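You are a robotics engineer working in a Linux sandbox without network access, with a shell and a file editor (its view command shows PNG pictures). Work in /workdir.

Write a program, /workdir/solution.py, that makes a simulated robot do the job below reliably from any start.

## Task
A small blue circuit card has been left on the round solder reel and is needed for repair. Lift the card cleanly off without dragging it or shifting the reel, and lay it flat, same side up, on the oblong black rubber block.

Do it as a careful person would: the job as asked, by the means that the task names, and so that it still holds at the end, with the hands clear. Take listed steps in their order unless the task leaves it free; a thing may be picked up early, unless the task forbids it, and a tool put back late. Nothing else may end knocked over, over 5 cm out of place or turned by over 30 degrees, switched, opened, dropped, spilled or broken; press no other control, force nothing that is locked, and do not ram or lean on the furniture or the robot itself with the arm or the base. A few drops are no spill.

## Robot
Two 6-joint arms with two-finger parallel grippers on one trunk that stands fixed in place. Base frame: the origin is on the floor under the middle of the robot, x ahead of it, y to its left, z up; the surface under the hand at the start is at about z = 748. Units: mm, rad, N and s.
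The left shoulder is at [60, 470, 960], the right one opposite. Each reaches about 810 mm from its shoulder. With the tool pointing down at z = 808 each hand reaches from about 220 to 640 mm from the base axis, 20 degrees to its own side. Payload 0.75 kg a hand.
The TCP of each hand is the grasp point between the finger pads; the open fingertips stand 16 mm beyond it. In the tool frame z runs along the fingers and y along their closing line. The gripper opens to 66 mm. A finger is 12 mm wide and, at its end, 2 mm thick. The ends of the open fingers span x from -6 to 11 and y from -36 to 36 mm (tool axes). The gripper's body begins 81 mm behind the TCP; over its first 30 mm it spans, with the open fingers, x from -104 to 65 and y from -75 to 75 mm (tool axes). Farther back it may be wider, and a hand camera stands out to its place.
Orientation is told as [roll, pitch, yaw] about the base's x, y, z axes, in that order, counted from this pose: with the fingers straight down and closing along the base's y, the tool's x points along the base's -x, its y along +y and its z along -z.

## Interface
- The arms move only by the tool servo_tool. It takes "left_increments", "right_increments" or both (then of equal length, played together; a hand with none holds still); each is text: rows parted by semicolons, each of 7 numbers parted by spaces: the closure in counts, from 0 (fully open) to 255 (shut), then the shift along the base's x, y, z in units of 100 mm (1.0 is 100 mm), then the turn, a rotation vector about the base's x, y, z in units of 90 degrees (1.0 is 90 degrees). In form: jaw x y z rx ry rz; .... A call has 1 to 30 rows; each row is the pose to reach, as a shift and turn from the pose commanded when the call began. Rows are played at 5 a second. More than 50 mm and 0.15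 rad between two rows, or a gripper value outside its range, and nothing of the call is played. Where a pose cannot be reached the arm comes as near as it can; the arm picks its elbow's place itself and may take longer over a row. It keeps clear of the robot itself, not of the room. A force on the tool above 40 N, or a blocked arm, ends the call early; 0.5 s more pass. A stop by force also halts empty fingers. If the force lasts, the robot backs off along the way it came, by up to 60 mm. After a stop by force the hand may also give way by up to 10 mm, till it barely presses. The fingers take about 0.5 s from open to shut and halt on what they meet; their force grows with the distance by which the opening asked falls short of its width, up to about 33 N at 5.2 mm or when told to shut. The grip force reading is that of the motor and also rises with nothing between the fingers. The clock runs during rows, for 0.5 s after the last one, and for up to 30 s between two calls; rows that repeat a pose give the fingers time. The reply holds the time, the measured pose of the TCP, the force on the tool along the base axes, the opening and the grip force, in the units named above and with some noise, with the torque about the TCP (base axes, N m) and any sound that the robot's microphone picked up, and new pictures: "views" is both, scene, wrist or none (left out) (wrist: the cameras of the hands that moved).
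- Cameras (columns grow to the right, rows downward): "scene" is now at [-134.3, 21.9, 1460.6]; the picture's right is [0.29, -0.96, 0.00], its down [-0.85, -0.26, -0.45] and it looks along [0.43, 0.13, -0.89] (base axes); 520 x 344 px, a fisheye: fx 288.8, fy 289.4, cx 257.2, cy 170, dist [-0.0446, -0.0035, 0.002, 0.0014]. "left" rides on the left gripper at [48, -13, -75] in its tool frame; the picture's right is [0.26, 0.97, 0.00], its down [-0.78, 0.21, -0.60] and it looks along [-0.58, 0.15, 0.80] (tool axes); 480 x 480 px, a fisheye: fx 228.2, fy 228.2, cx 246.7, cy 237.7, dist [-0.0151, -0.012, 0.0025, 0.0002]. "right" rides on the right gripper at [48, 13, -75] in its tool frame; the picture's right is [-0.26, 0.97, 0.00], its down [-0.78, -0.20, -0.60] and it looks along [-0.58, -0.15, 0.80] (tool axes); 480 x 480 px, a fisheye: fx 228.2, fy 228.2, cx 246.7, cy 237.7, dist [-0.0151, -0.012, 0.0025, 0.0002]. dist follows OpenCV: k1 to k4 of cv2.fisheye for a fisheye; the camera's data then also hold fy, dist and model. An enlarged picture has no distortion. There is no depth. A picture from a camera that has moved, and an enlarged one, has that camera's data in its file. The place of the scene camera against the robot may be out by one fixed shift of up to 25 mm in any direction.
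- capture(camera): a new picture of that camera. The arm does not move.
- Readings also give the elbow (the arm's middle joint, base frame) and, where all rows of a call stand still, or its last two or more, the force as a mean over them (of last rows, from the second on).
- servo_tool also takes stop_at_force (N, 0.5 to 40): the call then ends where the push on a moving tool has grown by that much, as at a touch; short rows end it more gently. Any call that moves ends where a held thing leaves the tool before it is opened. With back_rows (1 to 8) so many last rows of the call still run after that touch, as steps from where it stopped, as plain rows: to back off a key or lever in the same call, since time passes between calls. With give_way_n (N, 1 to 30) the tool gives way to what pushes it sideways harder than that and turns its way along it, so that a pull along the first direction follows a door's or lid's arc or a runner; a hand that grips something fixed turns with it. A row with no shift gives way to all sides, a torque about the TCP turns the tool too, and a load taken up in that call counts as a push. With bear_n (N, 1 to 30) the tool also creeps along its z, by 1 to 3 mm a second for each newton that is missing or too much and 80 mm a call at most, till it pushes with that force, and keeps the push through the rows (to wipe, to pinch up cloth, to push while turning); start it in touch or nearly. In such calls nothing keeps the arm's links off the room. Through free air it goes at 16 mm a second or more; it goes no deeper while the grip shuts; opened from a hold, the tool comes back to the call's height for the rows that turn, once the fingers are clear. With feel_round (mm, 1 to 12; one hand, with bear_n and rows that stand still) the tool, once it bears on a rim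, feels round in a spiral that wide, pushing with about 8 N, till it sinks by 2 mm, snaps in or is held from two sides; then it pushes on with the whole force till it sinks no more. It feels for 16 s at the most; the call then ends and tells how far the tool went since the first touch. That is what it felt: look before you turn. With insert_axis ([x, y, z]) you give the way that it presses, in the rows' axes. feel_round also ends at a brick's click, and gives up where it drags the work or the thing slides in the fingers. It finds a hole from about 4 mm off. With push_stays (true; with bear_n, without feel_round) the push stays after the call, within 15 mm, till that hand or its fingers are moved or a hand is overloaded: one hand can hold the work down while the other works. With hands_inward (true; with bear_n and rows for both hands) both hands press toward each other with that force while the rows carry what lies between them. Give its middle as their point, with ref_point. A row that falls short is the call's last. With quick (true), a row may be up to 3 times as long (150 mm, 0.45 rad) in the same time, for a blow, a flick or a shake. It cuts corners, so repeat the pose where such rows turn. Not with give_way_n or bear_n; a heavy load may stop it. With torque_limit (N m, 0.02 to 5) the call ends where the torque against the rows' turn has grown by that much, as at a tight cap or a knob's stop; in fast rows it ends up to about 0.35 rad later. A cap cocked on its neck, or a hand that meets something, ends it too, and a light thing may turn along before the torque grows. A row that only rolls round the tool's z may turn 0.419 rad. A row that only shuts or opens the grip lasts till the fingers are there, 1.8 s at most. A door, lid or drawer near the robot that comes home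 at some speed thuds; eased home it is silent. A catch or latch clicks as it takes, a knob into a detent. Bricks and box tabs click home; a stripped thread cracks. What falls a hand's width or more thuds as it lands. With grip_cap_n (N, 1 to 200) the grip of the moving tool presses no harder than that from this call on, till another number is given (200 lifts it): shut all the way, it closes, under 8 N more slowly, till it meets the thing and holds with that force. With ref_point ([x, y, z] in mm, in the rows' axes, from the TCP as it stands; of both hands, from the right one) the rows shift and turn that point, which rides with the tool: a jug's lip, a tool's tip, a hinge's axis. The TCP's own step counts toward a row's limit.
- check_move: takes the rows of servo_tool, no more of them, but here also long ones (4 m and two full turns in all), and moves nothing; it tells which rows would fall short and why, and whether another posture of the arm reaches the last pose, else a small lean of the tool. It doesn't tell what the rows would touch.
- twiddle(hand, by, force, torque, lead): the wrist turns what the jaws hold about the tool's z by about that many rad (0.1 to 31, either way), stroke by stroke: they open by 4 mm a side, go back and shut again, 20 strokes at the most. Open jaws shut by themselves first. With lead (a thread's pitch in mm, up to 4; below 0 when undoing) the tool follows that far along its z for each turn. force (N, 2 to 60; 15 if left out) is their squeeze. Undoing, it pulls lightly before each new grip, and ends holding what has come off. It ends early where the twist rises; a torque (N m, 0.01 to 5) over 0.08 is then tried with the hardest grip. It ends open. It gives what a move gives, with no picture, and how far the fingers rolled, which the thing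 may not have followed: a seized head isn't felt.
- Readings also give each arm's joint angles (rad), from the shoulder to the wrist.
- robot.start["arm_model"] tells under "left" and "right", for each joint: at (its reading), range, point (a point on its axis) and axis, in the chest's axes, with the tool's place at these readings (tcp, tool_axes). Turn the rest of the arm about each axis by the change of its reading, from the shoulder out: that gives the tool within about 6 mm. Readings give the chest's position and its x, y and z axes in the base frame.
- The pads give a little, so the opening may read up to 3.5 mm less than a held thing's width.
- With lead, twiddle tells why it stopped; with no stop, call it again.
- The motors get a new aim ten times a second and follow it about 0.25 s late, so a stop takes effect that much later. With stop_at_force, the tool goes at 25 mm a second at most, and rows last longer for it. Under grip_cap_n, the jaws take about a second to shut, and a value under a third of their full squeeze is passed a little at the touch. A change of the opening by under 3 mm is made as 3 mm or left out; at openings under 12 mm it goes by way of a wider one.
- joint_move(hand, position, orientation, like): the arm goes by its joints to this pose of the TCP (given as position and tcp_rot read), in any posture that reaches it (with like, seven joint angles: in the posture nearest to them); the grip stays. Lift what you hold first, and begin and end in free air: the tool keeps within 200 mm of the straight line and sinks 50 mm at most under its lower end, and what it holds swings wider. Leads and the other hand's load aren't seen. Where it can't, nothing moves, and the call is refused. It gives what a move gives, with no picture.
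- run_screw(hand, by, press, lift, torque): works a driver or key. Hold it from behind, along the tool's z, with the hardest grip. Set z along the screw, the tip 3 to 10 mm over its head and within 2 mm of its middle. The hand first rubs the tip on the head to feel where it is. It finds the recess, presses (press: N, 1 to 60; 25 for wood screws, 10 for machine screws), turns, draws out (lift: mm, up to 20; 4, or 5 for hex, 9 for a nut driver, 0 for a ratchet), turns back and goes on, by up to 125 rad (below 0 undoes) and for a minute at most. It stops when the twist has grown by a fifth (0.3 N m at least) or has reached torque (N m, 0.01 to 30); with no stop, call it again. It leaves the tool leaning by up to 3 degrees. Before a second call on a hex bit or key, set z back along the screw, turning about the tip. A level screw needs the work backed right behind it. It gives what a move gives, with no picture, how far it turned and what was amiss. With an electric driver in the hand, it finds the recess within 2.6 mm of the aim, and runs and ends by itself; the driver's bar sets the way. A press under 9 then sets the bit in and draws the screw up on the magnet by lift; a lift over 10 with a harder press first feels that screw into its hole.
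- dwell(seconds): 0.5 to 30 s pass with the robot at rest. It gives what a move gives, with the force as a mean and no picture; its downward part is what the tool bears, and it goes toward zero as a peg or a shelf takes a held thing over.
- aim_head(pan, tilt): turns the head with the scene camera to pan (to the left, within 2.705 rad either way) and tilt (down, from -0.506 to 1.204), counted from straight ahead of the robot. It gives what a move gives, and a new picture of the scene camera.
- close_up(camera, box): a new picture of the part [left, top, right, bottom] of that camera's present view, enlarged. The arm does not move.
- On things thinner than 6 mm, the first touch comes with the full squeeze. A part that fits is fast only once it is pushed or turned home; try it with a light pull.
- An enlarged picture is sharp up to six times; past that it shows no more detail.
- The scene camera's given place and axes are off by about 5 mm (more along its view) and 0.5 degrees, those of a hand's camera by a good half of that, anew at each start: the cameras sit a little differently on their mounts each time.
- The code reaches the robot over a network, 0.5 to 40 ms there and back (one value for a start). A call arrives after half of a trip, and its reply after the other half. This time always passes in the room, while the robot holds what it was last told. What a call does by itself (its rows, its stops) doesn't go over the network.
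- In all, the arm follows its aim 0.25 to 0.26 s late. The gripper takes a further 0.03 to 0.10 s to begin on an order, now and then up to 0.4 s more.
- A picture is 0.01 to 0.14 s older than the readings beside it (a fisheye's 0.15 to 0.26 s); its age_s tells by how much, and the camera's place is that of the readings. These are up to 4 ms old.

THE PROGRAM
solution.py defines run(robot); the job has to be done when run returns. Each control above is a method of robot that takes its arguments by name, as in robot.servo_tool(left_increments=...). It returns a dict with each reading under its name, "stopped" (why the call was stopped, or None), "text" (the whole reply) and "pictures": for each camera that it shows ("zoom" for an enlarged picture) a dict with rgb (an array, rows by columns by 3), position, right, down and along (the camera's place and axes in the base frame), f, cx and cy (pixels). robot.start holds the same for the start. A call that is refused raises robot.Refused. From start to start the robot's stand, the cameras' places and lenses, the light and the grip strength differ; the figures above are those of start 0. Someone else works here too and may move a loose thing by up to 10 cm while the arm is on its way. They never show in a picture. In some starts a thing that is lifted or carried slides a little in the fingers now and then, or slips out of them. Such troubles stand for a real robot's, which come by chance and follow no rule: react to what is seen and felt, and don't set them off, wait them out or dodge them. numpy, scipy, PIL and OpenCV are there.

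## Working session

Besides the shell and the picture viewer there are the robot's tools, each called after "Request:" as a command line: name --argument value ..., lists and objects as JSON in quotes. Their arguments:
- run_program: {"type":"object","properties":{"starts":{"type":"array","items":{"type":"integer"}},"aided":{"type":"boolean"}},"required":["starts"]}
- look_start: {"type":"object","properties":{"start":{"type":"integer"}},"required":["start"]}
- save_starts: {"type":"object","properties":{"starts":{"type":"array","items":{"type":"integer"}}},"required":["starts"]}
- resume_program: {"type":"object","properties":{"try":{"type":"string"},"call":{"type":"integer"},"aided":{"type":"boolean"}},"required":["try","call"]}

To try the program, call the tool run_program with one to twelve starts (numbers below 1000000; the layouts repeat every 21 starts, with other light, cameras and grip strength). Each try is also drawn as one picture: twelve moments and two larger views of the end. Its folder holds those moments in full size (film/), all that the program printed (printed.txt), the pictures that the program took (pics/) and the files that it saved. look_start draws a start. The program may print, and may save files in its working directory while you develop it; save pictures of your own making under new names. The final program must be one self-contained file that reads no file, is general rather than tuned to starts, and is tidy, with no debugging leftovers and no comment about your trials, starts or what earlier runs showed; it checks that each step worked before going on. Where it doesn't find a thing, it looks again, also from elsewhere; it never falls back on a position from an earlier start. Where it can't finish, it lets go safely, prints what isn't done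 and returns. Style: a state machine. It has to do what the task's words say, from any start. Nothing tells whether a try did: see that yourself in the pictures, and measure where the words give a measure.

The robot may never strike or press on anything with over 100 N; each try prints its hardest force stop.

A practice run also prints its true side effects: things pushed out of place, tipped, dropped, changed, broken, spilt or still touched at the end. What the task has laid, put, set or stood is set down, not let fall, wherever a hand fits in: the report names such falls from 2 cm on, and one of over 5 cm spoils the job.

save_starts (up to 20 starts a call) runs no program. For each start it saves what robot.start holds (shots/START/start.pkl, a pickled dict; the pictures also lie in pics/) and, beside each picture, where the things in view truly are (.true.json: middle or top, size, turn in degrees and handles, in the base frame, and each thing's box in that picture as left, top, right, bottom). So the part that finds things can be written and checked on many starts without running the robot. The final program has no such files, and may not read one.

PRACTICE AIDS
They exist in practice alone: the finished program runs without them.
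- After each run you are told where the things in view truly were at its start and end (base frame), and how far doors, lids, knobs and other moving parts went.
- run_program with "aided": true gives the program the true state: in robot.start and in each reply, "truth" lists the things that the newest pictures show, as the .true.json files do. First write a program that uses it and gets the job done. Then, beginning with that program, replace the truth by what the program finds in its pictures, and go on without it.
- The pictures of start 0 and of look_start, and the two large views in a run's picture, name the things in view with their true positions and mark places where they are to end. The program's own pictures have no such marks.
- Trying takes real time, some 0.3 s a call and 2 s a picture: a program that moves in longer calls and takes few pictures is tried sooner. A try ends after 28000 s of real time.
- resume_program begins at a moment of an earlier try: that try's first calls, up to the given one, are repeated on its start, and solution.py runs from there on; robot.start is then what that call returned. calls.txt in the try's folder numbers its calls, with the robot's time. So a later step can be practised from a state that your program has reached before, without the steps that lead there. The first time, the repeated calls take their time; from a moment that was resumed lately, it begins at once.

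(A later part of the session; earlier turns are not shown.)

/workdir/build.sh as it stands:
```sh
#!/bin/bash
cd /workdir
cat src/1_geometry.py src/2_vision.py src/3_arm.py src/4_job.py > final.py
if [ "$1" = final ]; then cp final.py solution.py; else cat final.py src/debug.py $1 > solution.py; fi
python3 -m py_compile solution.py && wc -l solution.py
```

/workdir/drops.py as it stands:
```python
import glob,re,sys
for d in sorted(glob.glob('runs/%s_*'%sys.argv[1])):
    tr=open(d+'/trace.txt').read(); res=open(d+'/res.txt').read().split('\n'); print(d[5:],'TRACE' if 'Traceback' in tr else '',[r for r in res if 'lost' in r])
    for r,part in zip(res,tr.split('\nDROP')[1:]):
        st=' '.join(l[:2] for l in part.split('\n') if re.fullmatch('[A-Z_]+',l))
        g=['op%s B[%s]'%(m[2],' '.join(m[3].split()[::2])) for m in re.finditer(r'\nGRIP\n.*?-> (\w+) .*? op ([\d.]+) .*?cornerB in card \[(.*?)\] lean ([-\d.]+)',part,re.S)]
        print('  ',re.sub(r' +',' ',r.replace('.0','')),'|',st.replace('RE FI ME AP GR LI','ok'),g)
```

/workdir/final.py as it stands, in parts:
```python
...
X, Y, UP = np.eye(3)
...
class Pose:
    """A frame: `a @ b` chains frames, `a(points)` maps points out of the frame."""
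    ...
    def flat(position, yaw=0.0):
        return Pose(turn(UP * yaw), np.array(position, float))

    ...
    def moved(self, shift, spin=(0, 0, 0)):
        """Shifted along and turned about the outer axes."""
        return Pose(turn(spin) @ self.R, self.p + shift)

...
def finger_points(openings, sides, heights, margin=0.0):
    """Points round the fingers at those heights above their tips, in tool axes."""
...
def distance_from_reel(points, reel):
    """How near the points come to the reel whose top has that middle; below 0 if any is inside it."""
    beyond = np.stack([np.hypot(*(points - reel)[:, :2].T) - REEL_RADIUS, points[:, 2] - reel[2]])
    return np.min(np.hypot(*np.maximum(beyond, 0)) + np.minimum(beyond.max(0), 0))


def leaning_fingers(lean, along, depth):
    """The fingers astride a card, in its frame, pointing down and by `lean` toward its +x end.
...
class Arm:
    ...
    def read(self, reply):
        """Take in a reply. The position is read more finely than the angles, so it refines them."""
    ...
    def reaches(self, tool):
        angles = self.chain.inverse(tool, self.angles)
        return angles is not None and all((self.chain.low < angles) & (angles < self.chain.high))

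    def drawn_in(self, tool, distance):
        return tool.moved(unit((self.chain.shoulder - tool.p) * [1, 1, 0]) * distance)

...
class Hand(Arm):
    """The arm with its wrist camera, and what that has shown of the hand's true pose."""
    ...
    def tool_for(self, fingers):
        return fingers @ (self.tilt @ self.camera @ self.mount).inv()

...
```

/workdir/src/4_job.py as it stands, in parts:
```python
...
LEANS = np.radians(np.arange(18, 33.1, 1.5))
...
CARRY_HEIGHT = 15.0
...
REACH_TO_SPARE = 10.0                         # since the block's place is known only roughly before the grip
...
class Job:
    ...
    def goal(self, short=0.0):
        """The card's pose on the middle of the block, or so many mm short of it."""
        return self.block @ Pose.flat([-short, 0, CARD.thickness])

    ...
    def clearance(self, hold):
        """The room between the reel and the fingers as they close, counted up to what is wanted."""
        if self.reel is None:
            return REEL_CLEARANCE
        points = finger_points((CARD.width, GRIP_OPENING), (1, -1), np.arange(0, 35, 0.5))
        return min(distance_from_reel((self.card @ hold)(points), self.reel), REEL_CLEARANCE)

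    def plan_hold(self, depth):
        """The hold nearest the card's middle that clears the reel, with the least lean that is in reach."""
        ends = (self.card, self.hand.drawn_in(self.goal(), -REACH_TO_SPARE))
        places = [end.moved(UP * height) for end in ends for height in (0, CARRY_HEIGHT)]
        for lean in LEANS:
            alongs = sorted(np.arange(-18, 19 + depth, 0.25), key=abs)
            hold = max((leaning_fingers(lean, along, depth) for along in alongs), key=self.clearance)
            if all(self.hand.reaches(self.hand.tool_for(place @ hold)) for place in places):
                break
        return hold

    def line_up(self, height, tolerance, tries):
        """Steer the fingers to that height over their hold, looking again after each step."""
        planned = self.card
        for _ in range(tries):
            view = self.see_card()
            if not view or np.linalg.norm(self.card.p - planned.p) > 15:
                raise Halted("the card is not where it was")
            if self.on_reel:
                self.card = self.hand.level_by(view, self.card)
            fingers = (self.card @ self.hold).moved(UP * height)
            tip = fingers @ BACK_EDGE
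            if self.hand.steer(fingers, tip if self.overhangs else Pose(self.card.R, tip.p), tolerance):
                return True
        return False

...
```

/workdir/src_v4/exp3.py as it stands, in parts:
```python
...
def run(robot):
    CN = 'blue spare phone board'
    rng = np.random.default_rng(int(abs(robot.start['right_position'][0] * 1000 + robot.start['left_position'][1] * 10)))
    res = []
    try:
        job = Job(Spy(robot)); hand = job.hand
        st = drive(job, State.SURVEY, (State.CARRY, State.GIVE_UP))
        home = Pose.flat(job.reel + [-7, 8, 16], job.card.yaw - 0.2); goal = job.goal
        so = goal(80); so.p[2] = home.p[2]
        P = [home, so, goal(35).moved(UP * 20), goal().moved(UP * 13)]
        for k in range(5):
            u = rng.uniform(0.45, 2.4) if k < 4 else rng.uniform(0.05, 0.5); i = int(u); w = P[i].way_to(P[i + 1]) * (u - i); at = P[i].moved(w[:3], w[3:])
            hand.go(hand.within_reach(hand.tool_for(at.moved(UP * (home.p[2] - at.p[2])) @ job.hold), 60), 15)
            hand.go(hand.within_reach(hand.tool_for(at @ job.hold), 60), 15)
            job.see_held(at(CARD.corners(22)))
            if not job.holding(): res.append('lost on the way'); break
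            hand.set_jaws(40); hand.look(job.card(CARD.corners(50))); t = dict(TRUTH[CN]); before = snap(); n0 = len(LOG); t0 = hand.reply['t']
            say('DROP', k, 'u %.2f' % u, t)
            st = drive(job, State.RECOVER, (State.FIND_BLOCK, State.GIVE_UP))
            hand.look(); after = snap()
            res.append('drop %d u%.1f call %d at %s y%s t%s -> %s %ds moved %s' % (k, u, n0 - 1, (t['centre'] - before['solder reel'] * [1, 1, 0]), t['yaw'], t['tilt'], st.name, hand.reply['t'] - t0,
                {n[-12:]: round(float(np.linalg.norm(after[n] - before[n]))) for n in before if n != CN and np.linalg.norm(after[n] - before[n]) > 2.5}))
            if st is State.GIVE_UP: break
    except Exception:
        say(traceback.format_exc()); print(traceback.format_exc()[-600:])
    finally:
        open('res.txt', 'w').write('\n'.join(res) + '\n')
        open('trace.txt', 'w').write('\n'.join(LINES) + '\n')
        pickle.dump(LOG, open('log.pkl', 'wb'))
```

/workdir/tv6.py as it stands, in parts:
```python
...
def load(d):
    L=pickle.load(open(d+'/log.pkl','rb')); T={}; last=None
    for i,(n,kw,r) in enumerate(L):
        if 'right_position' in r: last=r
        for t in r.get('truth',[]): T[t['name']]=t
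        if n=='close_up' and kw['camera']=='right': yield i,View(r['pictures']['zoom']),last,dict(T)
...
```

```bash
cd /workdir && cp -r src src_v5 && python3 - <<'E'
p='src/4_job.py'; s=open(p).read()
a=s.index('    def plan_hold'); b=s.index('    def line_up(self')
s=s[:a]+'''    def plan_hold(self, depth):
        """The hold nearest the card's middle that clears the reel, with the least lean that is in reach.

        Down beside the reel, room for the fingers counts for more than bringing the card level to the block.
        """
        def serves(place):
            return all(self.hand.reaches(self.hand.tool_for(place.moved(UP * height) @ hold))
                       for height in (0, CARRY_HEIGHT))

        alongs = sorted(np.arange(-18, 19 + depth, 0.25), key=abs)
        holds = [max((leaning_fingers(lean, along, depth) for along in alongs), key=self.clearance) for lean in LEANS]
        for hold, leaning_more in zip(holds, holds[1:]):
            cramped = not self.on_reel and self.clearance(leaning_more) < self.clearance(hold)
            if serves(self.card) and (cramped or serves(self.hand.drawn_in(self.goal(), -REACH_TO_SPARE))):
                return hold
        return holds[-1]

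'''+s[b:]
s=s.replace("np.arange(0, 35, 0.5))","np.arange(0, 45, 0.5))")
open(p,'w').write(s)
E
./build.sh; awk 'length>120' final.py
cat > src/exp5.py <<'E'
E
sed 's/u = rng.uniform(0.45, 2.4) if k < 4 else rng.uniform(0.05, 0.5)/u = rng.uniform(0.35, 0.85)/; s/for k in range(5)/for k in range(3)/' src/exp3.py > src/exp5.py; diff src/exp3.py src/exp5.py | head
```

```text
1217 solution.py
22,23c22,23
<         for k in range(5):
<             u = rng.uniform(0.45, 2.4) if k < 4 else rng.uniform(0.05, 0.5); i = int(u); w = P[i].way_to(P[i + 1]) * (u - i); at = P[i].moved(w[:3], w[3:])
---
>         for k in range(3):
>             u = rng.uniform(0.35, 0.85); i = int(u); w = P[i].way_to(P[i + 1]) * (u - i); at = P[i].moved(w[:3], w[3:])
```

Request:
run_program --starts '[52]'

```text
start 52: the program ran to its end; ended at 66 s after 53 calls; force stops 0; side effects: none; picture: runs/027_start52/film.png
truly, at the start (base frame, mm): blue spare phone board middle [429.0, 34.0, 788.0], turned -92.0 degrees; black hard rubber block middle [335.0, 125.0, 766.0], turned -80.0 degrees; solder reel middle [437.0, 26.0, 775.0], turned -90.0 degrees; zoom knob middle [345.0, 315.0, 947.0], turned to 60.0 degrees (shut 0.0, open 240.0); microscope head middle [376.0, 310.0, 939.0], slid to -0.3 (shut -20.0, open 30.0); ring lamp dial middle [328.0, 317.0, 866.0], turned to 0.0 degrees (shut 0.0, open 180.0); focus knob middle [515.0, 291.0, 863.0], turned to -3.2 degrees (shut -200.0, open 300.0); hot-air gun middle [378.0, 189.0, 789.0], turned -61.0 degrees; steel tweezers leaf middle [323.0, 5.0, 767.0], turned to -0.0 degrees (shut 0.0, open 4.0); steel tweezers middle [330.0, 14.0, 767.0], turned 77.0 degrees; narrow charging board middle [355.0, -26.0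, 762.0], turned -171.0 degrees; small phone display middle [344.0, -78.0, 761.0], turned -136.0 degrees; gold screwdriver middle [373.0, -89.0, 767.0], turned -9.0 degrees; syringe plunger middle [400.0, -98.0, 780.0], slid to 0.0 (shut 0.0, open 45.0); microscope middle [425.0, 399.0, 895.0], turned -98.0 degrees; cream paper strip middle [371.0, -54.0, 760.0], its own corners [[358.0, -49.0, 760.0], [358.0, -59.0, 760.0], [384.0, -59.0, 760.0], [384.0, -49.0, 760.0]], 100% lying open
truly, at the end (base frame, mm): blue spare phone board middle [335.0, 126.0, 772.0], turned -79.0 degrees; black hard rubber block middle [335.0, 125.0, 766.0], turned -80.0 degrees; solder reel middle [437.0, 26.0, 775.0], turned -90.0 degrees; hot-air gun middle [379.0, 188.0, 789.0], turned -61.0 degrees; burnt charging port middle [358.0, 74.0, 765.0], turned -89.0 degrees; phone board middle [371.0, 64.0, 764.0], turned -89.0 degrees; red silicone mat middle [400.0, 102.0, 761.0], turned -90.0 degrees; zoom knob middle [345.0, 315.0, 947.0], turned to 60.0 degrees (shut 0.0, open 240.0); microscope head middle [376.0, 310.0, 939.0], slid to -0.3 (shut -20.0, open 30.0); steel tweezers leaf middle [323.0, 5.0, 767.0], turned to -0.0 degrees (shut 0.0, open 4.0); steel tweezers middle [330.0, 14.0, 767.0], turned 77.0 degrees; ring lamp dial middle [328.0, 317.0, 866.0], turned to 0.0 degrees (shut 0.0, open 180.0); small shield can middle [385.0, -15.0, 761.0], turned -90.0 degrees; narrow charging board middle [355.0, -26.0, 762.0], turned -171.0 degrees; scrap microphone board middle [401.0, -28.0, 763.0], turned -162.0 degrees; cream paper strip middle [371.0, -54.0, 760.0], its own corners [[358.0, -49.0, 760.0], [358.0, -59.0, 760.0], [384.0, -59.0, 760.0], [384.0, -49.0, 760.0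]], 100% lying open
truly, parts that move: zoom knob turns from 0 (shut) to 240 (open) degrees: 60 at the start, 60 to 60 on the way, 60 at the end; microscope head slides from -20 (shut) to 30 (open) mm: -0.3 at the start, -0.3 to -0.3 on the way, -0.3 at the end; ring lamp dial turns from 0 (shut) to 180 (open) degrees: 0 at the start, 0 to 0 on the way, 0 at the end; focus knob turns from -200 (shut) to 300 (open) degrees: -3.2 at the start, -3.2 to -3.2 on the way, -3.2 at the end; steel tweezers leaf turns from 0 (shut) to 4 (open) degrees: -0 at the start, -0 to -0 on the way, -0 at the end; syringe plunger slides from 0 (shut) to 45 (open) mm: 0 at the start, 0 to 0 on the way, 0 at the end
The card lies flat on the block.
```

```bash
cd /workdir && ./build.sh src/exp5.py
```

```text
1257 solution.py
```

Request:
run_program --starts '[1,4,7,2,3]' --aided true

```text
start 1: the program ran to its end; ended at 167 s after 135 calls; force stops 0; side effects: spare board is still touched; picture: runs/028_start1/film.png
truly, at the start (base frame, mm): blue spare phone board middle [429.0, 34.0, 788.0], turned -92.0 degrees; black hard rubber block middle [335.0, 125.0, 766.0], turned -80.0 degrees; solder reel middle [437.0, 26.0, 775.0], turned -90.0 degrees; zoom knob middle [345.0, 315.0, 947.0], turned to 60.0 degrees (shut 0.0, open 240.0); microscope head middle [376.0, 310.0, 939.0], slid to -0.3 (shut -20.0, open 30.0); ring lamp dial middle [328.0, 317.0, 866.0], turned to 0.0 degrees (shut 0.0, open 180.0); focus knob middle [515.0, 291.0, 863.0], turned to -3.2 degrees (shut -200.0, open 300.0); hot-air gun middle [378.0, 188.0, 789.0], turned -61.0 degrees; syringe plunger middle [400.0, -98.0, 780.0], slid to 0.0 (shut 0.0, open 45.0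); gold screwdriver middle [373.0, -89.0, 767.0], turned -9.0 degrees; grey rubber boot middle [362.0, -107.0, 762.0], turned -115.0 degrees; small phone display middle [344.0, -78.0, 761.0], turned -136.0 degrees; cream paper strip middle [371.0, -54.0, 760.0], its own corners [[358.0, -49.0, 760.0], [358.0, -59.0, 760.0], [384.0, -59.0, 760.0], [384.0, -49.0, 760.0]], 100% lying open; paper scrap middle [399.0, -78.0, 760.0], its own corners [[383.0, -67.0, 760.0], [381.0, -84.0, 760.0], [415.0, -88.0, 760.0], [417.0, -71.0, 760.0]], 100% lying open; narrow charging board middle [355.0, -26.0, 762.0], turned -171.0 degrees; flux syringe middle [469.0, -103.0, 776.0], turned 175.0 degrees
truly, at the end (base frame, mm): blue spare phone board middle [388.0, 39.0, 802.0], turned -82.0 degrees; black hard rubber block middle [335.0, 125.0, 766.0], turned -80.0 degrees; solder reel middle [436.0, 27.0, 775.0], turned -90.0 degrees; phone board middle [371.0, 64.0, 764.0], turned -89.0 degrees; burnt charging port middle [359.0, 74.0, 765.0], turned -89.0 degrees; red silicone mat middle [400.0, 102.0, 761.0], turned -90.0 degrees; small shield can middle [385.0, -15.0, 761.0], turned -90.0 degrees; steel tweezers middle [330.0, 14.0, 767.0], turned 77.0 degrees; steel tweezers leaf middle [323.0, 5.0, 767.0], turned to -0.0 degrees (shut 0.0, open 4.0); scrap microphone board middle [401.0, -28.0, 763.0], turned -162.0 degrees; narrow charging board middle [355.0, -26.0, 762.0], turned -171.0 degrees; green wiping cloth middle [425.0, -44.0, 764.0], its own corners [[386.0, -16.0, 762.0], [387.0, -74.0, 763.0], [461.0, -70.0, 768.0], [464.0, -18.0, 768.0]], 93% lying open; cream paper strip middle [371.0, -54.0, 760.0], its own corners [[358.0, -49.0, 760.0], [358.0, -59.0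, 760.0], [384.0, -59.0, 760.0], [384.0, -49.0, 760.0]], 100% lying open; stubby blue screwdriver middle [515.0, 20.0, 764.0], turned 37.0 degrees; paper scrap middle [399.0, -78.0, 760.0], its own corners [[383.0, -67.0, 760.0], [381.0, -84.0, 760.0], [415.0, -88.0, 760.0], [417.0, -71.0, 760.0]], 100% lying open; black wire offcut middle [400.0, -78.0, 761.0], turned -96.0 degrees
truly, parts that move: zoom knob turns from 0 (shut) to 240 (open) degrees: 60 at the start, 60 to 60 on the way, 60 at the end; microscope head slides from -20 (shut) to 30 (open) mm: -0.3 at the start, -0.3 to -0.3 on the way, -0.3 at the end; ring lamp dial turns from 0 (shut) to 180 (open) degrees: 0 at the start, 0 to 0 on the way, 0 at the end; focus knob turns from -200 (shut) to 300 (open) degrees: -3.2 at the start, -3.2 to -3.2 on the way, -3.2 at the end; syringe plunger slides from 0 (shut) to 45 (open) mm: 0 at the start, 0 to 0 on the way, 0 at the end; steel tweezers leaf turns from 0 (shut) to 4 (open) degrees: -0 at the start, -0 to -0 on the way, -0 at the end

start 4: the program ran to its end; ended at 158 s after 134 calls; force stops 0; side effects: spare board is still touched; picture: runs/028_start4/film.png
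truly, at the start (base frame, mm): blue spare phone board middle [429.0, 34.0, 788.0], turned -92.0 degrees; black hard rubber block middle [335.0, 125.0, 766.0], turned -80.0 degrees; solder reel middle [437.0, 26.0, 775.0], turned -90.0 degrees; microscope head middle [375.0, 310.0, 939.0], slid to -0.3 (shut -20.0, open 30.0); zoom knob middle [345.0, 315.0, 947.0], turned to 60.0 degrees (shut 0.0, open 240.0); ring lamp dial middle [328.0, 317.0, 866.0], turned to 0.0 degrees (shut 0.0, open 180.0); syringe plunger middle [400.0, -98.0, 780.0], slid to 0.0 (shut 0.0, open 45.0); gold screwdriver middle [373.0, -89.0, 767.0], turned -9.0 degrees; small phone display middle [344.0, -78.0, 761.0], turned -136.0 degrees; narrow charging board middle [355.0, -26.0, 762.0], turned -171.0 degrees; steel tweezers middle [330.0, 14.0, 767.0], turned 77.0 degrees; cream paper strip middle [371.0, -54.0, 760.0], its own corners [[358.0, -49.0, 760.0], [358.0, -59.0, 760.0], [384.0, -59.0, 760.0], [384.0, -49.0, 760.0]], 100% lying open; steel tweezers leaf middle [323.0, 5.0, 767.0], turned to -0.0 degrees (shut 0.0, open 4.0); grey rubber boot middle [362.0, -107.0, 762.0], turned -115.0 degrees; scrap microphone board middle [401.0, -28.0, 763.0], turned -162.0 degrees; small shield can middle [385.0, -15.0, 761.0], turned -90.0 degrees
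truly, at the end (base frame, mm): blue spare phone board middle [387.0, 39.0, 795.0], turned -85.0 degrees; black hard rubber block middle [335.0, 125.0, 766.0], turned -80.0 degrees; solder reel middle [436.0, 26.0, 775.0], turned -90.0 degrees; phone board middle [372.0, 64.0, 764.0], turned -89.0 degrees; burnt charging port middle [359.0, 74.0, 765.0], turned -89.0 degrees; red silicone mat middle [400.0, 102.0, 761.0], turned -90.0 degrees; small shield can middle [385.0, -15.0, 761.0], turned -90.0 degrees; steel tweezers middle [330.0, 14.0, 767.0], turned 80.0 degrees; steel tweezers leaf middle [323.0, 5.0, 767.0], turned to -0.0 degrees (shut 0.0, open 4.0); scrap microphone board middle [401.0, -28.0, 763.0], turned -162.0 degrees; narrow charging board middle [355.0, -26.0, 762.0], turned -171.0 degrees; green wiping cloth middle [425.0, -44.0, 764.0], its own corners [[386.0, -16.0, 762.0], [387.0, -74.0, 763.0], [461.0, -70.0, 768.0], [464.0, -18.0, 768.0]], 93% lying open; cream paper strip middle [371.0, -54.0, 760.0], its own corners [[358.0, -49.0, 760.0], [358.0, -59.0, 760.0], [384.0, -59.0, 760.0], [384.0, -49.0, 760.0]], 100% lying open; stubby blue screwdriver middle [515.0, 20.0, 764.0], turned 37.0 degrees; paper scrap middle [399.0, -78.0, 760.0], its own corners [[383.0, -67.0, 760.0], [381.0, -84.0, 760.0], [415.0, -88.0, 760.0], [417.0, -71.0, 760.0]], 100% lying open; black wire offcut middle [400.0, -78.0, 761.0], turned -96.0 degrees
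truly, parts that move: microscope head slides from -20 (shut) to 30 (open) mm: -0.3 at the start, -0.3 to -0.3 on the way, -0.3 at the end; zoom knob turns from 0 (shut) to 240 (open) degrees: 60 at the start, 60 to 60 on the way, 60 at the end; ring lamp dial turns from 0 (shut) to 180 (open) degrees: 0 at the start, 0 to 0 on the way, 0 at the end; syringe plunger slides from 0 (shut) to 45 (open) mm: 0 at the start, 0 to 0 on the way, 0 at the end; steel tweezers leaf turns from 0 (shut) to 4 (open) degrees: -0 at the start, -0 to -0 on the way, -0 at the end; focus knob turns from -200 (shut) to 300 (open) degrees: -3.2 at the start, -3.2 to -3.2 on the way, -3.2 at the end

start 7: the program ran to its end; ended at 293 s after 228 calls; force stops 0; side effects: spare board is still touched; picture: runs/028_start7/film.png
truly, at the start (base frame, mm): blue spare phone board middle [430.0, 34.0, 788.0], turned -92.0 degrees; black hard rubber block middle [335.0, 125.0, 766.0], turned -80.0 degrees; solder reel middle [437.0, 26.0, 775.0], turned -90.0 degrees; zoom knob middle [345.0, 315.0, 947.0], turned to 60.0 degrees (shut 0.0, open 240.0); microscope head middle [376.0, 310.0, 939.0], slid to -0.3 (shut -20.0, open 30.0); ring lamp dial middle [328.0, 317.0, 866.0], turned to 0.0 degrees (shut 0.0, open 180.0); focus knob middle [515.0, 291.0, 863.0], turned to -3.2 degrees (shut -200.0, open 300.0); steel tweezers leaf middle [323.0, 5.0, 767.0], turned to -0.0 degrees (shut 0.0, open 4.0); steel tweezers middle [330.0, 14.0, 767.0], turned 77.0 degrees; microscope middle [425.0, 399.0, 895.0], turned -98.0 degrees; narrow charging board middle [355.0, -26.0, 762.0], turned -171.0 degrees; small phone display middle [344.0, -78.0, 761.0],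 turned -136.0 degrees; gold screwdriver middle [373.0, -89.0, 767.0], turned -9.0 degrees; syringe plunger middle [400.0, -98.0, 780.0], slid to 0.0 (shut 0.0, open 45.0); cream paper strip middle [371.0, -54.0, 760.0], its own corners [[358.0, -49.0, 760.0], [358.0, -59.0, 760.0], [384.0, -59.0, 760.0], [384.0, -49.0, 760.0]], 100% lying open; small shield can middle [385.0, -15.0, 761.0], turned -90.0 degrees
truly, at the end (base frame, mm): blue spare phone board middle [363.0, 40.0, 795.0], turned -83.0 degrees; black hard rubber block middle [335.0, 125.0, 766.0], turned -80.0 degrees; solder reel middle [445.0, 29.0, 775.0], turned -93.0 degrees; phone board middle [367.0, 63.0, 764.0], turned -90.0 degrees; burnt charging port middle [355.0, 73.0, 765.0], turned -90.0 degrees; steel tweezers middle [329.0, 14.0, 767.0], turned 78.0 degrees; steel tweezers leaf middle [322.0, 6.0, 767.0], turned to -0.0 degrees (shut 0.0, open 4.0); small shield can middle [385.0, -15.0, 761.0], turned -90.0 degrees; narrow charging board middle [355.0, -26.0, 762.0], turned -171.0 degrees; scrap microphone board middle [401.0, -28.0, 763.0], turned -162.0 degrees; red silicone mat middle [399.0, 102.0, 761.0], turned -90.0 degrees; cream paper strip middle [371.0, -54.0, 760.0], its own corners [[358.0, -49.0, 760.0], [358.0, -59.0, 760.0], [384.0, -59.0, 760.0], [384.0, -49.0, 760.0]], 100% lying open; green wiping cloth middle [425.0, -44.0, 764.0], its own corners [[386.0, -16.0, 762.0], [387.0, -74.0, 763.0], [461.0, -71.0, 768.0], [464.0, -18.0, 768.0]], 93% lying open; small phone display middle [344.0, -78.0, 761.0], turned -136.0 degrees; paper scrap middle [399.0, -78.0, 760.0], its own corners [[383.0, -67.0, 760.0], [381.0, -84.0, 760.0], [415.0, -88.0, 760.0], [417.0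, -71.0, 760.0]], 100% lying open; gold screwdriver middle [373.0, -89.0, 767.0], turned -9.0 degrees
truly, parts that move: zoom knob turns from 0 (shut) to 240 (open) degrees: 60 at the start, 60 to 60 on the way, 60 at the end; microscope head slides from -20 (shut) to 30 (open) mm: -0.3 at the start, -0.3 to -0.3 on the way, -0.3 at the end; ring lamp dial turns from 0 (shut) to 180 (open) degrees: 0 at the start, 0 to 0 on the way, 0 at the end; focus knob turns from -200 (shut) to 300 (open) degrees: -3.2 at the start, -3.2 to -3.2 on the way, -3.2 at the end; steel tweezers leaf turns from 0 (shut) to 4 (open) degrees: -0 at the start, -0 to -0 on the way, -0 at the end; syringe plunger slides from 0 (shut) to 45 (open) mm: 0 at the start, 0 to 0 on the way, 0 at the end

start 2: the program ran to its end; ended at 117 s after 114 calls; force stops 0; side effects: none; picture: runs/028_start2/film.png
truly, at the start (base frame, mm): blue spare phone board middle [430.0, -16.0, 788.0], turned -92.0 degrees; black hard rubber block middle [335.0, 75.0, 766.0], turned -80.0 degrees; solder reel middle [437.0, -24.0, 775.0], turned -90.0 degrees; zoom knob middle [345.0, 265.0, 947.0], turned to 60.0 degrees (shut 0.0, open 240.0); microscope head middle [376.0, 260.0, 939.0], slid to -0.3 (shut -20.0, open 30.0); ring lamp dial middle [328.0, 267.0, 866.0], turned to 0.0 degrees (shut 0.0, open 180.0); steel tweezers leaf middle [323.0, -45.0, 767.0], turned to -0.0 degrees (shut 0.0, open 4.0); steel tweezers middle [330.0, -36.0, 767.0], turned 77.0 degrees; narrow charging board middle [355.0, -76.0, 762.0], turned -171.0 degrees; small phone display middle [344.0, -128.0, 761.0], turned -136.0 degrees; gold screwdriver middle [373.0, -139.0, 767.0],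 turned -9.0 degrees; cream paper strip middle [371.0, -104.0, 760.0], its own corners [[358.0, -99.0, 760.0], [358.0, -109.0, 760.0], [384.0, -109.0, 760.0], [384.0, -99.0, 760.0]], 100% lying open; syringe plunger middle [400.0, -148.0, 780.0], slid to 0.0 (shut 0.0, open 45.0); phone board middle [371.0, 14.0, 764.0], turned -89.0 degrees; scrap microphone board middle [401.0, -78.0, 763.0], turned -162.0 degrees; paper scrap middle [399.0, -128.0, 760.0], its own corners [[383.0, -117.0, 760.0], [381.0, -134.0, 760.0], [415.0, -138.0, 760.0], [417.0, -121.0, 760.0]], 100% lying open
truly, at the end (base frame, mm): blue spare phone board middle [404.0, -13.0, 776.0], turned -89.0 degrees; black hard rubber block middle [335.0, 75.0, 766.0], turned -80.0 degrees; solder reel middle [437.0, -24.0, 775.0], turned -90.0 degrees; phone board middle [371.0, 14.0, 764.0], turned -89.0 degrees; red silicone mat middle [400.0, 52.0, 761.0], turned -90.0 degrees; small shield can middle [385.0, -65.0, 761.0], turned -90.0 degrees; steel tweezers middle [330.0, -36.0, 767.0], turned 77.0 degrees; steel tweezers leaf middle [323.0, -45.0, 767.0], turned to -0.0 degrees (shut 0.0, open 4.0); scrap microphone board middle [401.0, -78.0, 763.0], turned -162.0 degrees; hot-air gun middle [379.0, 138.0, 789.0], turned -61.0 degrees; green wiping cloth middle [425.0, -94.0, 764.0], its own corners [[386.0, -66.0, 762.0], [387.0, -124.0, 763.0], [461.0, -120.0, 768.0], [464.0, -68.0, 768.0]], 93% lying open; narrow charging board middle [355.0, -76.0, 762.0], turned -171.0 degrees; clear tape roll middle [535.0, 32.0, 768.0], turned 28.0 degrees; microscope head middle [376.0, 260.0, 939.0], slid to -0.3 (shut -20.0, open 30.0); thin black cable offcut middle [547.0, 10.0, 773.0]; blue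 side cutters middle [507.0, -82.0, 771.0], turned -90.0 degrees
truly, parts that move: zoom knob turns from 0 (shut) to 240 (open) degrees: 60 at the start, 60 to 60 on the way, 60 at the end; microscope head slides from -20 (shut) to 30 (open) mm: -0.3 at the start, -0.3 to -0.3 on the way, -0.3 at the end; ring lamp dial turns from 0 (shut) to 180 (open) degrees: 0 at the start, 0 to 0 on the way, 0 at the end; steel tweezers leaf turns from 0 (shut) to 4 (open) degrees: -0 at the start, -0 to -0 on the way, -0 at the end; syringe plunger slides from 0 (shut) to 45 (open) mm: 0 at the start, 0 to 0 on the way, 0 at the end

start 3: the program ran to its end; ended at 128 s after 101 calls; force stops 0; side effects: none; picture: runs/028_start3/film.png
truly, at the start (base frame, mm): blue spare phone board middle [480.0, -16.0, 788.0], turned -92.0 degrees; black hard rubber block middle [385.0, 75.0, 766.0], turned -80.0 degrees; solder reel middle [487.0, -24.0, 775.0], turned -90.0 degrees; zoom knob middle [395.0, 265.0, 947.0], turned to 60.0 degrees (shut 0.0, open 240.0); microscope head middle [426.0, 260.0, 939.0], slid to -0.3 (shut -20.0, open 30.0); ring lamp dial middle [378.0, 267.0, 866.0], turned to 0.0 degrees (shut 0.0, open 180.0); hot-air gun middle [428.0, 139.0, 789.0], turned -61.0 degrees; focus knob middle [565.0, 241.0, 863.0], turned to -3.2 degrees (shut -200.0, open 300.0); steel tweezers leaf middle [373.0, -45.0, 767.0], turned to -0.0 degrees (shut 0.0, open 4.0); lid middle [426.0, 327.0, 787.0], turned -90.0 degrees; steel tweezers middle [380.0, -36.0, 767.0], turned 77.0 degrees; white coded backlight module middle [409.0, 298.0, 761.0], turned -98.0 degrees; red silicone mat middle [450.0, 52.0, 761.0], turned -90.0 degrees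; small phone display middle [394.0, -128.0, 761.0], turned -136.0 degrees; phone board middle [421.0, 14.0, 764.0], turned -89.0 degrees; narrow charging board middle [405.0, -76.0, 762.0], turned -171.0 degrees
truly, at the end (base frame, mm): blue spare phone board middle [452.0, -11.0, 765.0], turned -102.0 degrees; black hard rubber block middle [385.0, 74.0, 766.0], turned -80.0 degrees; solder reel middle [487.0, -36.0, 775.0], turned -84.0 degrees; phone board middle [421.0, 13.0, 764.0], turned -90.0 degrees; burnt charging port middle [408.0, 23.0, 765.0], turned -90.0 degrees; small shield can middle [435.0, -65.0, 761.0], turned -90.0 degrees; red silicone mat middle [450.0, 51.0, 761.0], turned -90.0 degrees; scrap microphone board middle [451.0, -78.0, 763.0], turned -163.0 degrees; steel tweezers middle [380.0, -37.0, 767.0], turned 77.0 degrees; steel tweezers leaf middle [373.0, -45.0, 767.0], turned to -0.0 degrees (shut 0.0, open 4.0); narrow charging board middle [405.0, -76.0, 762.0], turned -171.0 degrees; green wiping cloth middle [475.0, -95.0, 764.0], its own corners [[436.0, -66.0, 762.0], [437.0, -124.0, 763.0], [510.0, -121.0, 768.0], [515.0, -69.0, 768.0]], 94% lying open; cream paper strip middle [421.0, -104.0, 760.0], its own corners [[408.0, -99.0, 760.0], [408.0, -109.0, 760.0], [434.0, -109.0, 760.0], [434.0, -99.0, 760.0]], 100% lying open; stubby blue screwdriver middle [565.0, -30.0, 764.0], turned 37.0 degrees; paper scrap middle [449.0, -128.0, 760.0], its own corners [[433.0, -117.0, 760.0], [431.0, -134.0, 760.0], [465.0, -138.0, 760.0], [467.0, -121.0, 760.0]], 100% lying open; black wire offcut middle [450.0, -128.0, 761.0], turned -96.0 degrees
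truly, parts that move: zoom knob turns from 0 (shut) to 240 (open) degrees: 60 at the start, 60 to 60 on the way, 60 at the end; microscope head slides from -20 (shut) to 30 (open) mm: -0.3 at the start, -0.3 to -0.3 on the way, -0.3 at the end; ring lamp dial turns from 0 (shut) to 180 (open) degrees: 0 at the start, 0 to 0 on the way, 0 at the end; focus knob turns from -200 (shut) to 300 (open) degrees: -3.2 at the start, -3.2 to -3.2 on the way, -3.2 at the end; steel tweezers leaf turns from 0 (shut) to 4 (open) degrees: -0 at the start, -0 to -0 on the way, -0 at the end; syringe plunger slides from 0 (shut) to 45 (open) mm: 0 at the start, 0 to 0 on the way, 0 at the end
```

```bash
cd /workdir && python3 drops.py 028; grep -h "cornerB" runs/028_*/trace.txt | awk '{for(i=1;i<=NF;i++) if($i=="lean") printf "%s ", $(i+1)}'
```

```text
028_start1  []
   drop 0 u0.7 call 36 at [-70 16 767] y-83 t6 -> FIND_BLOCK 32s moved {} | ok ['op31.5 B[0.1 -1.3]']
   drop 1 u0.7 call 67 at [-62 12 766] y-82 t5 -> FIND_BLOCK 41s moved {} | ok ['op31.5 B[-14.1 -1.2]']
   drop 2 u0.5 call 105 at [-49 14 766] y-86 t5 -> FIND_BLOCK 38s moved {} | ok ['op31.5 B[23.1 -1.7]']
028_start2  []
   drop 0 u0.4 call 38 at [-33 11 776] y-89 t51 -> GIVE_UP 70s moved {} | RE FI SU FI SU FI SU FI []
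028_start3  []
   drop 0 u0.5 call 38 at [-46 16 765] y-86 t3 -> GIVE_UP 84s moved {'solder reel': 12} | RE FI ME AP GR RE FI ME AP GR RE RE ['op0.0 B[20.8 -0.5]', 'op0.0 B[21.9 -1.0]']
028_start4  []
   drop 0 u0.8 call 40 at [-72 21 767] y-81 t7 -> FIND_BLOCK 34s moved {} | ok ['op31.5 B[-1.1 -1.6]']
   drop 1 u0.8 call 73 at [-74 20 767] y-84 t7 -> FIND_BLOCK 34s moved {} | ok ['op31.5 B[-0.5 -1.5]']
   drop 2 u0.5 call 106 at [-48 15 766] y-85 t5 -> FIND_BLOCK 33s moved {} | ok ['op31.5 B[21.3 -1.5]']
028_start7  []
   drop 0 u0.4 call 38 at [-43 11 765] y-85 t3 -> FIND_BLOCK 142s moved {'solder reel': 9, 'phone board': 6, 'harging port': 6} | RE FI ME AP GR ok RE FI ME AP GR ok ['op0.0 B[19.3 -0.7]', 'op30.8 B[-18.8 0.5]', 'op16.8 B[-16.1 0.6]', 'op31.5 B[-18.0 -0.7]']
   drop 1 u0.7 call 152 at [-71 15 766] y-84 t5 -> FIND_BLOCK 54s moved {'harging port': 3} | RE FI ME AP ok ['op31.5 B[-17.0 -1.0]']
   drop 2 u0.8 call 197 at [-83 11 767] y-81 t6 -> FIND_BLOCK 39s moved {} | ok ['op28.3 B[0.5 0.5]']
34.1 34.5 34.8 28.8 29.1 29.1 24.5 24.6 25.2 20.0 19.6 19.0 21.4 21.4 21.2 28.1 28.0 28.3 16.2 16.0 19.4 18.5 32.8 33.1 33.6 29.5 29.9 29.8 30.3 29.7 30.0 18.5 18.7 18.4 33.5 33.9 34.3 19.9 19.5 25.6 25.5 24.8 25.0 23.5 23.4 23.4 31.6 30.8 31.0 31.4 31.8 30.9 
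```

```bash
cd /workdir && sed -n '/^DROP/,$p' runs/028_start3/trace.txt | sed 's/dq \[[^]]*\] err \[[^]]*\] sag \[[^]]*\]//; s/q \[[^]]*\]//; s/blac \[.*//; s/block \[[^]]*\] y[-0-9.]* s[0-9.]*//' | cut -c1-220
```

```text
DROP 0 u 0.48 {'name': 'blue spare phone board', 'centre': [441.0, -8.0, 765.0], 'size': [49.0, 32.0, 3.0], 'yaw': -86.0, 'tilt': 3, 'foot_top_z': [763.0, 768.0]}
RECOVER
   39 t=44.6 jaws 42 moved [0.0 0.0 0.0] d op 40.6 blue [441.0, -8.0, 765.0] y-86.0 t3 sold [487.0, -24.0, 775.0] y-90.0 t0 
   40 t=47.3 want [-0.0 -0.0 40.0] got [-1.0 -1.1 38.6]  op 40.6
   41 t=48.9 jaws 66 moved [-0.5 -0.2  0.0] d op 66.0 blue [441.0, -8.0, 765.0] y-86.0 t3 sold [487.0, -24.0, 775.0] y-90.0 t0 
  -> FIND_CARD card [439.7 -11.1 803.1] y94.6 s0.7   op 66.0 0.0 | blue [441.0, -8.0, 765.0] y-86.0 t3 sold [487.0, -24.0, 775.0] y-90.0 t0 
FIND_CARD
   42 t=50.0 swing [422.8 -17.6 988.1] sag [  1 -26  -8   2   0   2]
  -> MEASURE card [439.0 -15.6 773.3] y94.7 s4.4   op 66.0 0.1 | blue [441.0, -8.0, 765.0] y-86.0 t3 sold [487.0, -24.0, 775.0] y-90.0 t0 
MEASURE
   44 t=53.5 want [  17.9   16.3 -103.2] got [  16.4   17.4 -101.1]  op 66.0
   46 t=56.7 want [  2.6   3.1 -65.2] got [  3.3   3.2 -67.2]  op 66.0
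  -> APPROACH card [439.8 -11.3 764.6] y94.6 s3.4   op 66.0 0.3 | blue [441.0, -8.0, 765.0] y-86.0 t3 sold [487.0, -24.0, 775.0] y-90.0 t0 
APPROACH
   50 t=61.0 jaws 42 moved [-0.1  0.0  0.1] d op 42.1 blue [441.0, -8.0, 765.0] y-86.0 t3 sold [487.0, -24.0, 775.0] y-90.0 t0 
   51 t=63.1 want [ -1.1   2.6 -19.1] got [ -0.9   1.6 -18.7]  op 42.1
   53 t=65.5 want [ -0.0   0.9 -14.2] got [ -0.9   0.2 -19.0]  op 42.1
      nudge [0.9 0.6 4.3] [-0.3 -0.1 -0.1] shares [ 0.4 -0.8  1.7 -0.0  0.1 -0.1] blue [441.0, -8.0, 765.0] y-86.0 t3 sold [487.0, -24.0, 775.0] y-90.0 t0 
   55 t=67.7 want [0.9 0.5 4.3] got [0.6 0.6 3.8]  op 42.1
      nudge [ 0.2  0.3 -9.0] [ 0.1 -0.1 -0.0] shares [-0.1 -0.1 -7.5 -0.1 -0.0 -0.0] blue [441.0, -8.0, 765.0] y-86.0 t3 sold [487.0, -24.0, 775.0] y-90.0 t0 
   58 t=70.1 want [-0.1 -0.3 -8.9] got [ 0.7  0.3 -7.0]  op 42.1
      nudge [-1.1 -0.4 -1.3] [-0.2  0.4  1.6] shares [-0.1  0.5 -1.1  0.2  0.0  0.5] blue [441.0, -8.0, 765.0] y-85.0 t3 sold [487.0, -24.0, 775.0] y-90.0 t0 
   60 t=72.1 want [-1.6 -0.5 -1.1] got [-1.3 -0.9  0.2]  op 42.1
      nudge [-0.5  0.3 -1.6] [0.9 1.1 1.2] shares [ 0.2  0.3 -1.3  0.5 -0.2  0.3] blue [440.0, -8.0, 765.0] y-85.0 t3 sold [486.0, -23.0, 775.0] y-90.0 t0 
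   62 t=74.1 want [-1.5  0.3 -1.0] got [-0.1  0.2  0.2]  op 42.0
  -> GRIP card [439.3 -11.5 765.4] y96.1 s4.2   op 42.0 0.0 | blue [440.0, -9.0, 765.0] y-85.0 t3 sold [485.0, -23.0, 775.0] y-90.0 t0 
     cornerB in card [19.6 -0.8 -0.5] lean 16.2 yaxis [-1.4  1.8] card in block [-95.1 -43.7   1.1]
GRIP
   63 t=75.2 jaws 36 moved [-1.0  0.4  0.0] d op 35.6 blue [440.0, -9.0, 765.0] y-85.0 t3 sold [485.0, -23.0, 775.0] y-90.0 t0 
   64 t=78.1 jaws 0 moved [-1.8  0.5  0.1] d op 0.0 blue [447.0, -8.0, 765.0] y-99.0 t3 sold [485.0, -22.0, 775.0] y-90.0 t0 
  -> RECOVER card [439.3 -11.5 765.4] y96.1 s4.2   op 0.0 16.6 | blue [447.0, -8.0, 765.0] y-99.0 t3 sold [485.0, -22.0, 775.0] y-90.0 t0 
     cornerB in card [20.8  1.9 -0.5] lean 16.0 yaxis [-1.1  1.5] card in block [-95.1 -43.7   1.1]
RECOVER
   65 t=79.2 jaws 42 moved [0.1 0.1 0.1] d op 42.1 blue [447.0, -8.0, 765.0] y-99.0 t3 sold [485.0, -22.0, 775.0] y-90.0 t0 
   66 t=82.0 want [-0.0 -0.0 40.0] got [-0.9 -0.6 38.7]  op 42.1
   67 t=83.5 jaws 66 moved [-0.5 -0.4  0.4] d op 66.0 blue [447.0, -8.0, 765.0] y-99.0 t3 sold [485.0, -22.0, 775.0] y-90.0 t0 
  -> FIND_CARD card [436.8 -11.1 767.9] y94.9 s2.6   op 66.0 0.1 | blue [447.0, -8.0, 765.0] y-99.0 t3 sold [485.0, -22.0, 775.0] y-90.0 t0 
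FIND_CARD
   68 t=84.6 swing [419.0 -15.8 989.9] sag [  0 -26  -6   1   0   0]
  -> MEASURE card [441.4 -13.5 776.5] y82.0 s1.5   op 66.0 0.0 | blue [447.0, -8.0, 765.0] y-99.0 t3 sold [485.0, -22.0, 775.0] y-90.0 t0 
MEASURE
   70 t=88.2 want [  27.0   15.7 -101.9] got [  27.1   14.6 -102.9]  op 66.0
   72 t=91.5 want [  3.9   3.6 -65.5] got [  3.5   4.3 -67.3]  op 66.0
  -> APPROACH card [445.1 -10.9 764.6] y82.4 s2.0   op 66.0 0.1 | blue [447.0, -8.0, 765.0] y-99.0 t3 sold [485.0, -22.0, 775.0] y-90.0 t0 
APPROACH
   76 t=95.9 jaws 42 moved [ 0.5 -0.9 -1.0] d op 42.0 blue [447.0, -8.0, 765.0] y-99.0 t3 sold [485.0, -22.0, 775.0] y-90.0 t0 
   77 t=98.0 want [  0.2   3.5 -18.9] got [ -0.8   2.5 -19.9]  op 42.0
   79 t=100.4 want [  1.3   0.8 -12.4] got [  0.3   2.9 -10.1]  op 42.0
      nudge [ 1.2 -2.2 -2.4] [-0.4  0.3 -0.2] shares [-1.5 -1.2 -0.9  0.2  0.2 -0.2] blue [447.0, -8.0, 765.0] y-99.0 t3 sold [485.0, -22.0, 775.0] y-90.0 t0 
   81 t=102.6 want [ 1.0 -2.3 -0.8] got [ 1.2 -1.1  0.4]  op 42.0
      nudge [ 0.2 -1.1 -2.9] [-0.3  0.8 -0.1] shares [-0.9 -0.2 -1.1  0.5  0.2 -0.1] blue [447.0, -8.0, 765.0] y-99.0 t3 sold [484.0, -23.0, 775.0] y-90.0 t0 
   83 t=104.7 want [-0.1 -1.1 -2.9] got [ 0.0 -0.4 -0.2]  op 41.9
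      nudge [ 0.2 -0.9 -2.6] [-0.2  0.8  0.2] shares [-0.6 -0.2 -1.0  0.5  0.1  0.1] blue [447.0, -8.0, 765.0] y-99.0 t3 sold [484.0, -23.0, 775.0] y-90.0 t0 
   85 t=106.7 want [-0.3 -0.7 -2.6] got [ 0.5  0.5 -0.8]  op 42.0
      nudge [-0.3 -1.4 -2.2] [-0.3  1.0  0.4] shares [-1.1  0.3 -0.9  0.7  0.2  0.3] blue [447.0, -8.0, 765.0] y-99.0 t3 sold [485.0, -23.0, 775.0] y-90.0 t0 
   87 t=108.7 want [-0.7 -1.6 -0.6] got [-0.1 -0.7 -0.1]  op 42.0
   90 t=111.1 want [ -0.3  -0.7 -12.1] got [ 0.3  1.9 -0.6]  op 41.8
   92 t=113.5 want [ -0.2  -2.2 -11.1] got [ 0.7  2.2 -0.9]  op 41.8
   94 t=115.9 want [ -1.0  -5.0 -10.7] got [ 0.1  1.8 -0.9]  op 41.9
  -> GRIP card [446.1 -11.6 764.6] y82.1 s2.4   op 41.9 0.1 | blue [447.0, -9.0, 765.0] y-99.0 t3 sold [484.0, -22.0, 780.0] y-96.0 t15 
     cornerB in card [27.4  0.0  7.4] lean 19.4 yaxis [0.8 0.8] card in block [-98.5 -52.0   2.2]
GRIP
   95 t=117.0 jaws 36 moved [-0.3 -0.1 -0.5] d op 35.8 blue [447.0, -9.0, 765.0] y-99.0 t3 sold [483.0, -22.0, 781.0] y-93.0 t19 
   96 t=119.7 jaws 0 moved [-0.6 -4.9 -8.0] d op 0.0 blue [448.0, -10.0, 765.0] y-99.0 t2 sold [488.0, -36.0, 774.0] y-85.0 t0 
  -> RECOVER card [446.1 -11.6 764.6] y82.1 s2.4   op 0.0 0.6 | blue [448.0, -10.0, 765.0] y-99.0 t2 sold [488.0, -36.0, 774.0] y-85.0 t0 
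     cornerB in card [21.9  0.1 -1.0] lean 18.5 yaxis [-0.2 -0.1] card in block [-98.5 -52.0   2.2]
RECOVER
   97 t=121.7 jaws 42 moved [-1.3  1.0  1.0] d op 42.2 blue [453.0, -11.0, 765.0] y-100.0 t3 sold [488.0, -35.0, 775.0] y-85.0 t0 
HALT something holds the arm up
RECOVER
   99 t=125.3 jaws 42 moved [-0.0  0.1  0.2] d op 42.2 blue [452.0, -11.0, 765.0] y-102.0 t2 sold [487.0, -36.0, 775.0] y-84.0 t0 
HALT something holds the arm up
```

```bash
cd /workdir && for f in $(grep -l "held thing left" runs/*/trace.txt); do echo "$f: $(grep -E '^[A-Z_]+$|held thing left' $f | sed 's/.*stopped in row \([0-9]*\).*/<<slip row \1>>/' | cut -c1-16 | tr '\n' ' ' | sed 's/SURVEY FIND_CARD MEASURE APPROACH GRIP//; s/RECOVER FIND_CARD MEASURE APPROACH GRIP/regrip/g' | cut -c1-200)"; done
```

```text
runs/011_start2/trace.txt: SURVEY FIND_CARD APPROACH GRIP_CARD LIFT CARRY <<slip row 6>> RECOVER GIVE_UP 
runs/017_start9/trace.txt:  LIFT FIND_BLOCK CARRY <<slip row 6>> regrip LIFT FIND_BLOCK CARRY LOWER RELEASE VERIFY RETREAT 
runs/019_start4/trace.txt:  LIFT FIND_BLOCK regrip LIFT regrip LIFT regrip LIFT <<slip row 6>> <<slip row 6>> regrip LIFT regrip LIFT regrip LIFT 
runs/020_start6/trace.txt:  LIFT FIND_BLOCK regrip LIFT regrip LIFT regrip LIFT regrip regrip regrip regrip LIFT regrip regrip regrip regrip LIFT <<slip row 6>> <<slip row 6>> 
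runs/021_start41/trace.txt: SURVEY FIND_CARD FIND_CARD MEASURE regrip LIFT <<slip row 8>> regrip LIFT FIND_BLOCK CARRY LOWER RELEASE VERIFY RETREAT 
runs/021_start47/trace.txt:  LIFT FIND_BLOCK <<slip row 9>> regrip LIFT <<slip row 6>> regrip LIFT FIND_BLOCK CARRY LOWER RELEASE VERIFY RETREAT 
runs/021_start49/trace.txt:  LIFT FIND_BLOCK <<slip row 10>> regrip LIFT FIND_BLOCK CARRY LOWER RELEASE VERIFY RETREAT 
runs/022_start47/trace.txt:  LIFT FIND_BLOCK <<slip row 9>> regrip LIFT <<slip row 5>> regrip LIFT FIND_BLOCK CARRY LOWER RELEASE VERIFY RETREAT 
runs/022_start49/trace.txt:  LIFT <<slip row 6>> regrip LIFT FIND_BLOCK CARRY LOWER RELEASE VERIFY RETREAT 
runs/023_start8/trace.txt:  LIFT <<slip row 7>> regrip LIFT FIND_BLOCK CARRY RECOVER FIND_BLOCK CARRY LOWER RECOVER FIND_BLOCK CARRY LOWER RELEASE VERIFY RETREAT 
runs/026_start52/trace.txt:  LIFT FIND_BLOCK <<slip row 7>> regrip regrip LIFT FIND_BLOCK CARRY LOWER RELEASE VERIFY RETREAT 
runs/028_start7/trace.txt:  LIFT FIND_BLOCK regrip regrip LIFT <<slip row 5>> <<slip row 5>> regrip regrip LIFT RECOVER FIND_CARD MEASURE APPROACH regrip LIFT regrip LIFT 
```

```bash
cd /workdir && cat > c52.py <<'E'
import pickle, numpy as np, glob, re
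exec(open('final.py').read())
np.set_printoptions(suppress=True, linewidth=200, precision=1)
L=pickle.load(open('runs/026_start52/log.pkl','rb'))
class Rb:
    start=L[0][2]; Refused=Exception
hand=Hand(Rb())
for rx,ry in ((437,26),(437,-24),(487,-24)):
    card=Pose.flat([rx-43,ry+12,765],np.radians(94))
    print((rx,ry),[ (l,hand.reaches(card@leaning_fingers(np.radians(l),20,1.2))) for l in (3,6,9,12,15,18)])
reel=np.array([0,0,787.0])
for dx,dy,yaw in ((-39,11,92),(-43,11,95),(-46,16,94),(-40,15,81),(-49,14,94)):
  card=Pose.flat([dx,dy,765],np.radians(yaw)); s=''
  for op in (42,37):
    s+=' | op%d'%op
    for lean in (6,9,12,15,18,24):
      pts=finger_points((32,op),(1,-1),np.arange(0,45,.5))
      r=[(distance_from_reel((card@leaning_fingers(np.radians(lean),a,1.2))(pts),reel),a) for a in np.arange(-18,20.1,1)]
      s+=' %d:%.1f'%(lean,max(r)[0])
  print(dx,dy,yaw,s)
D=[]
for f in glob.glob('runs/02[4-7]*/trace.txt'):
    base=None
    for l in open(f):
        m=re.search(r'sag \[([^]]*)\]',l)
        if m:
            v=np.array(m[1].split(),float)
            if 'swing' in l: base=v
            else: D.append(v-base)
D=np.array(D); print(len(D)); print(np.percentile(D,[0,1,50,99,100],axis=0))
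E
python3 c52.py;  sed -n '/^DROP/,$p' runs/028_start3/trace.txt | grep -o 'sag \[[^]]*\]' | tail -12
```

```text
(437, 26) [(3, False), (6, False), (9, False), (12, False), (15, True), (18, True)]
(437, -24) [(3, True), (6, True), (9, True), (12, True), (15, True), (18, True)]
(487, -24) [(3, False), (6, False), (9, False), (12, True), (15, True), (18, True)]
-39 11 92  | op42 6:-0.8 9:-1.8 12:-2.7 15:-3.7 18:-4.5 24:-6.3 | op37 6:-0.4 9:-1.4 12:-2.3 15:-3.3 18:-4.0 24:-5.8
-43 11 95  | op42 6:1.4 9:0.0 12:-0.9 15:-1.9 18:-2.8 24:-4.6 | op37 6:2.1 9:0.7 12:-0.3 15:-1.4 18:-2.4 24:-4.3
-46 16 94  | op42 6:5.8 9:4.2 12:2.7 15:1.2 18:-0.2 24:-2.3 | op37 6:6.5 9:5.0 12:3.5 15:2.0 18:0.5 24:-1.6
-40 15 81  | op42 6:-2.4 9:-3.2 12:-4.0 15:-4.9 18:-5.7 24:-7.3 | op37 6:-1.7 9:-2.5 12:-3.4 15:-4.1 18:-4.9 24:-6.6
-49 14 94  | op42 6:5.4 9:3.9 12:2.5 15:1.0 18:-0.3 24:-2.3 | op37 6:6.3 9:4.9 12:3.5 15:2.1 18:0.6 24:-1.6
522
[[ -9.  -13.  -14.   -4.   -7.   -9. ]
 [ -3.  -10.  -10.   -3.   -6.   -5.8]
 [  0.   -1.   -1.    1.   -1.   -1. ]
 [  4.    9.    5.    4.    4.    4. ]
 [  5.   15.    7.    5.    6.    7. ]]
sag [  0 -26  -6   1   0   0]
sag [  1 -28  -5   2  -2   0]
sag [  0 -31  -4   2  -2   1]
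sag [  0 -28  -8   3   0   0]
sag [ -1 -25  -8   1   1   1]
sag [ -1 -25  -8   0   2   2]
sag [ -2 -22  -7   1   1   1]
sag [ -2 -22  -6   1   1   0]
sag [ -3 -21  -6   2   2   0]
sag [-3 -7 -7  2  2  0]
sag [-4  2 -5  1  1  2]
sag [-6  9 -2 -1  3  6]
```

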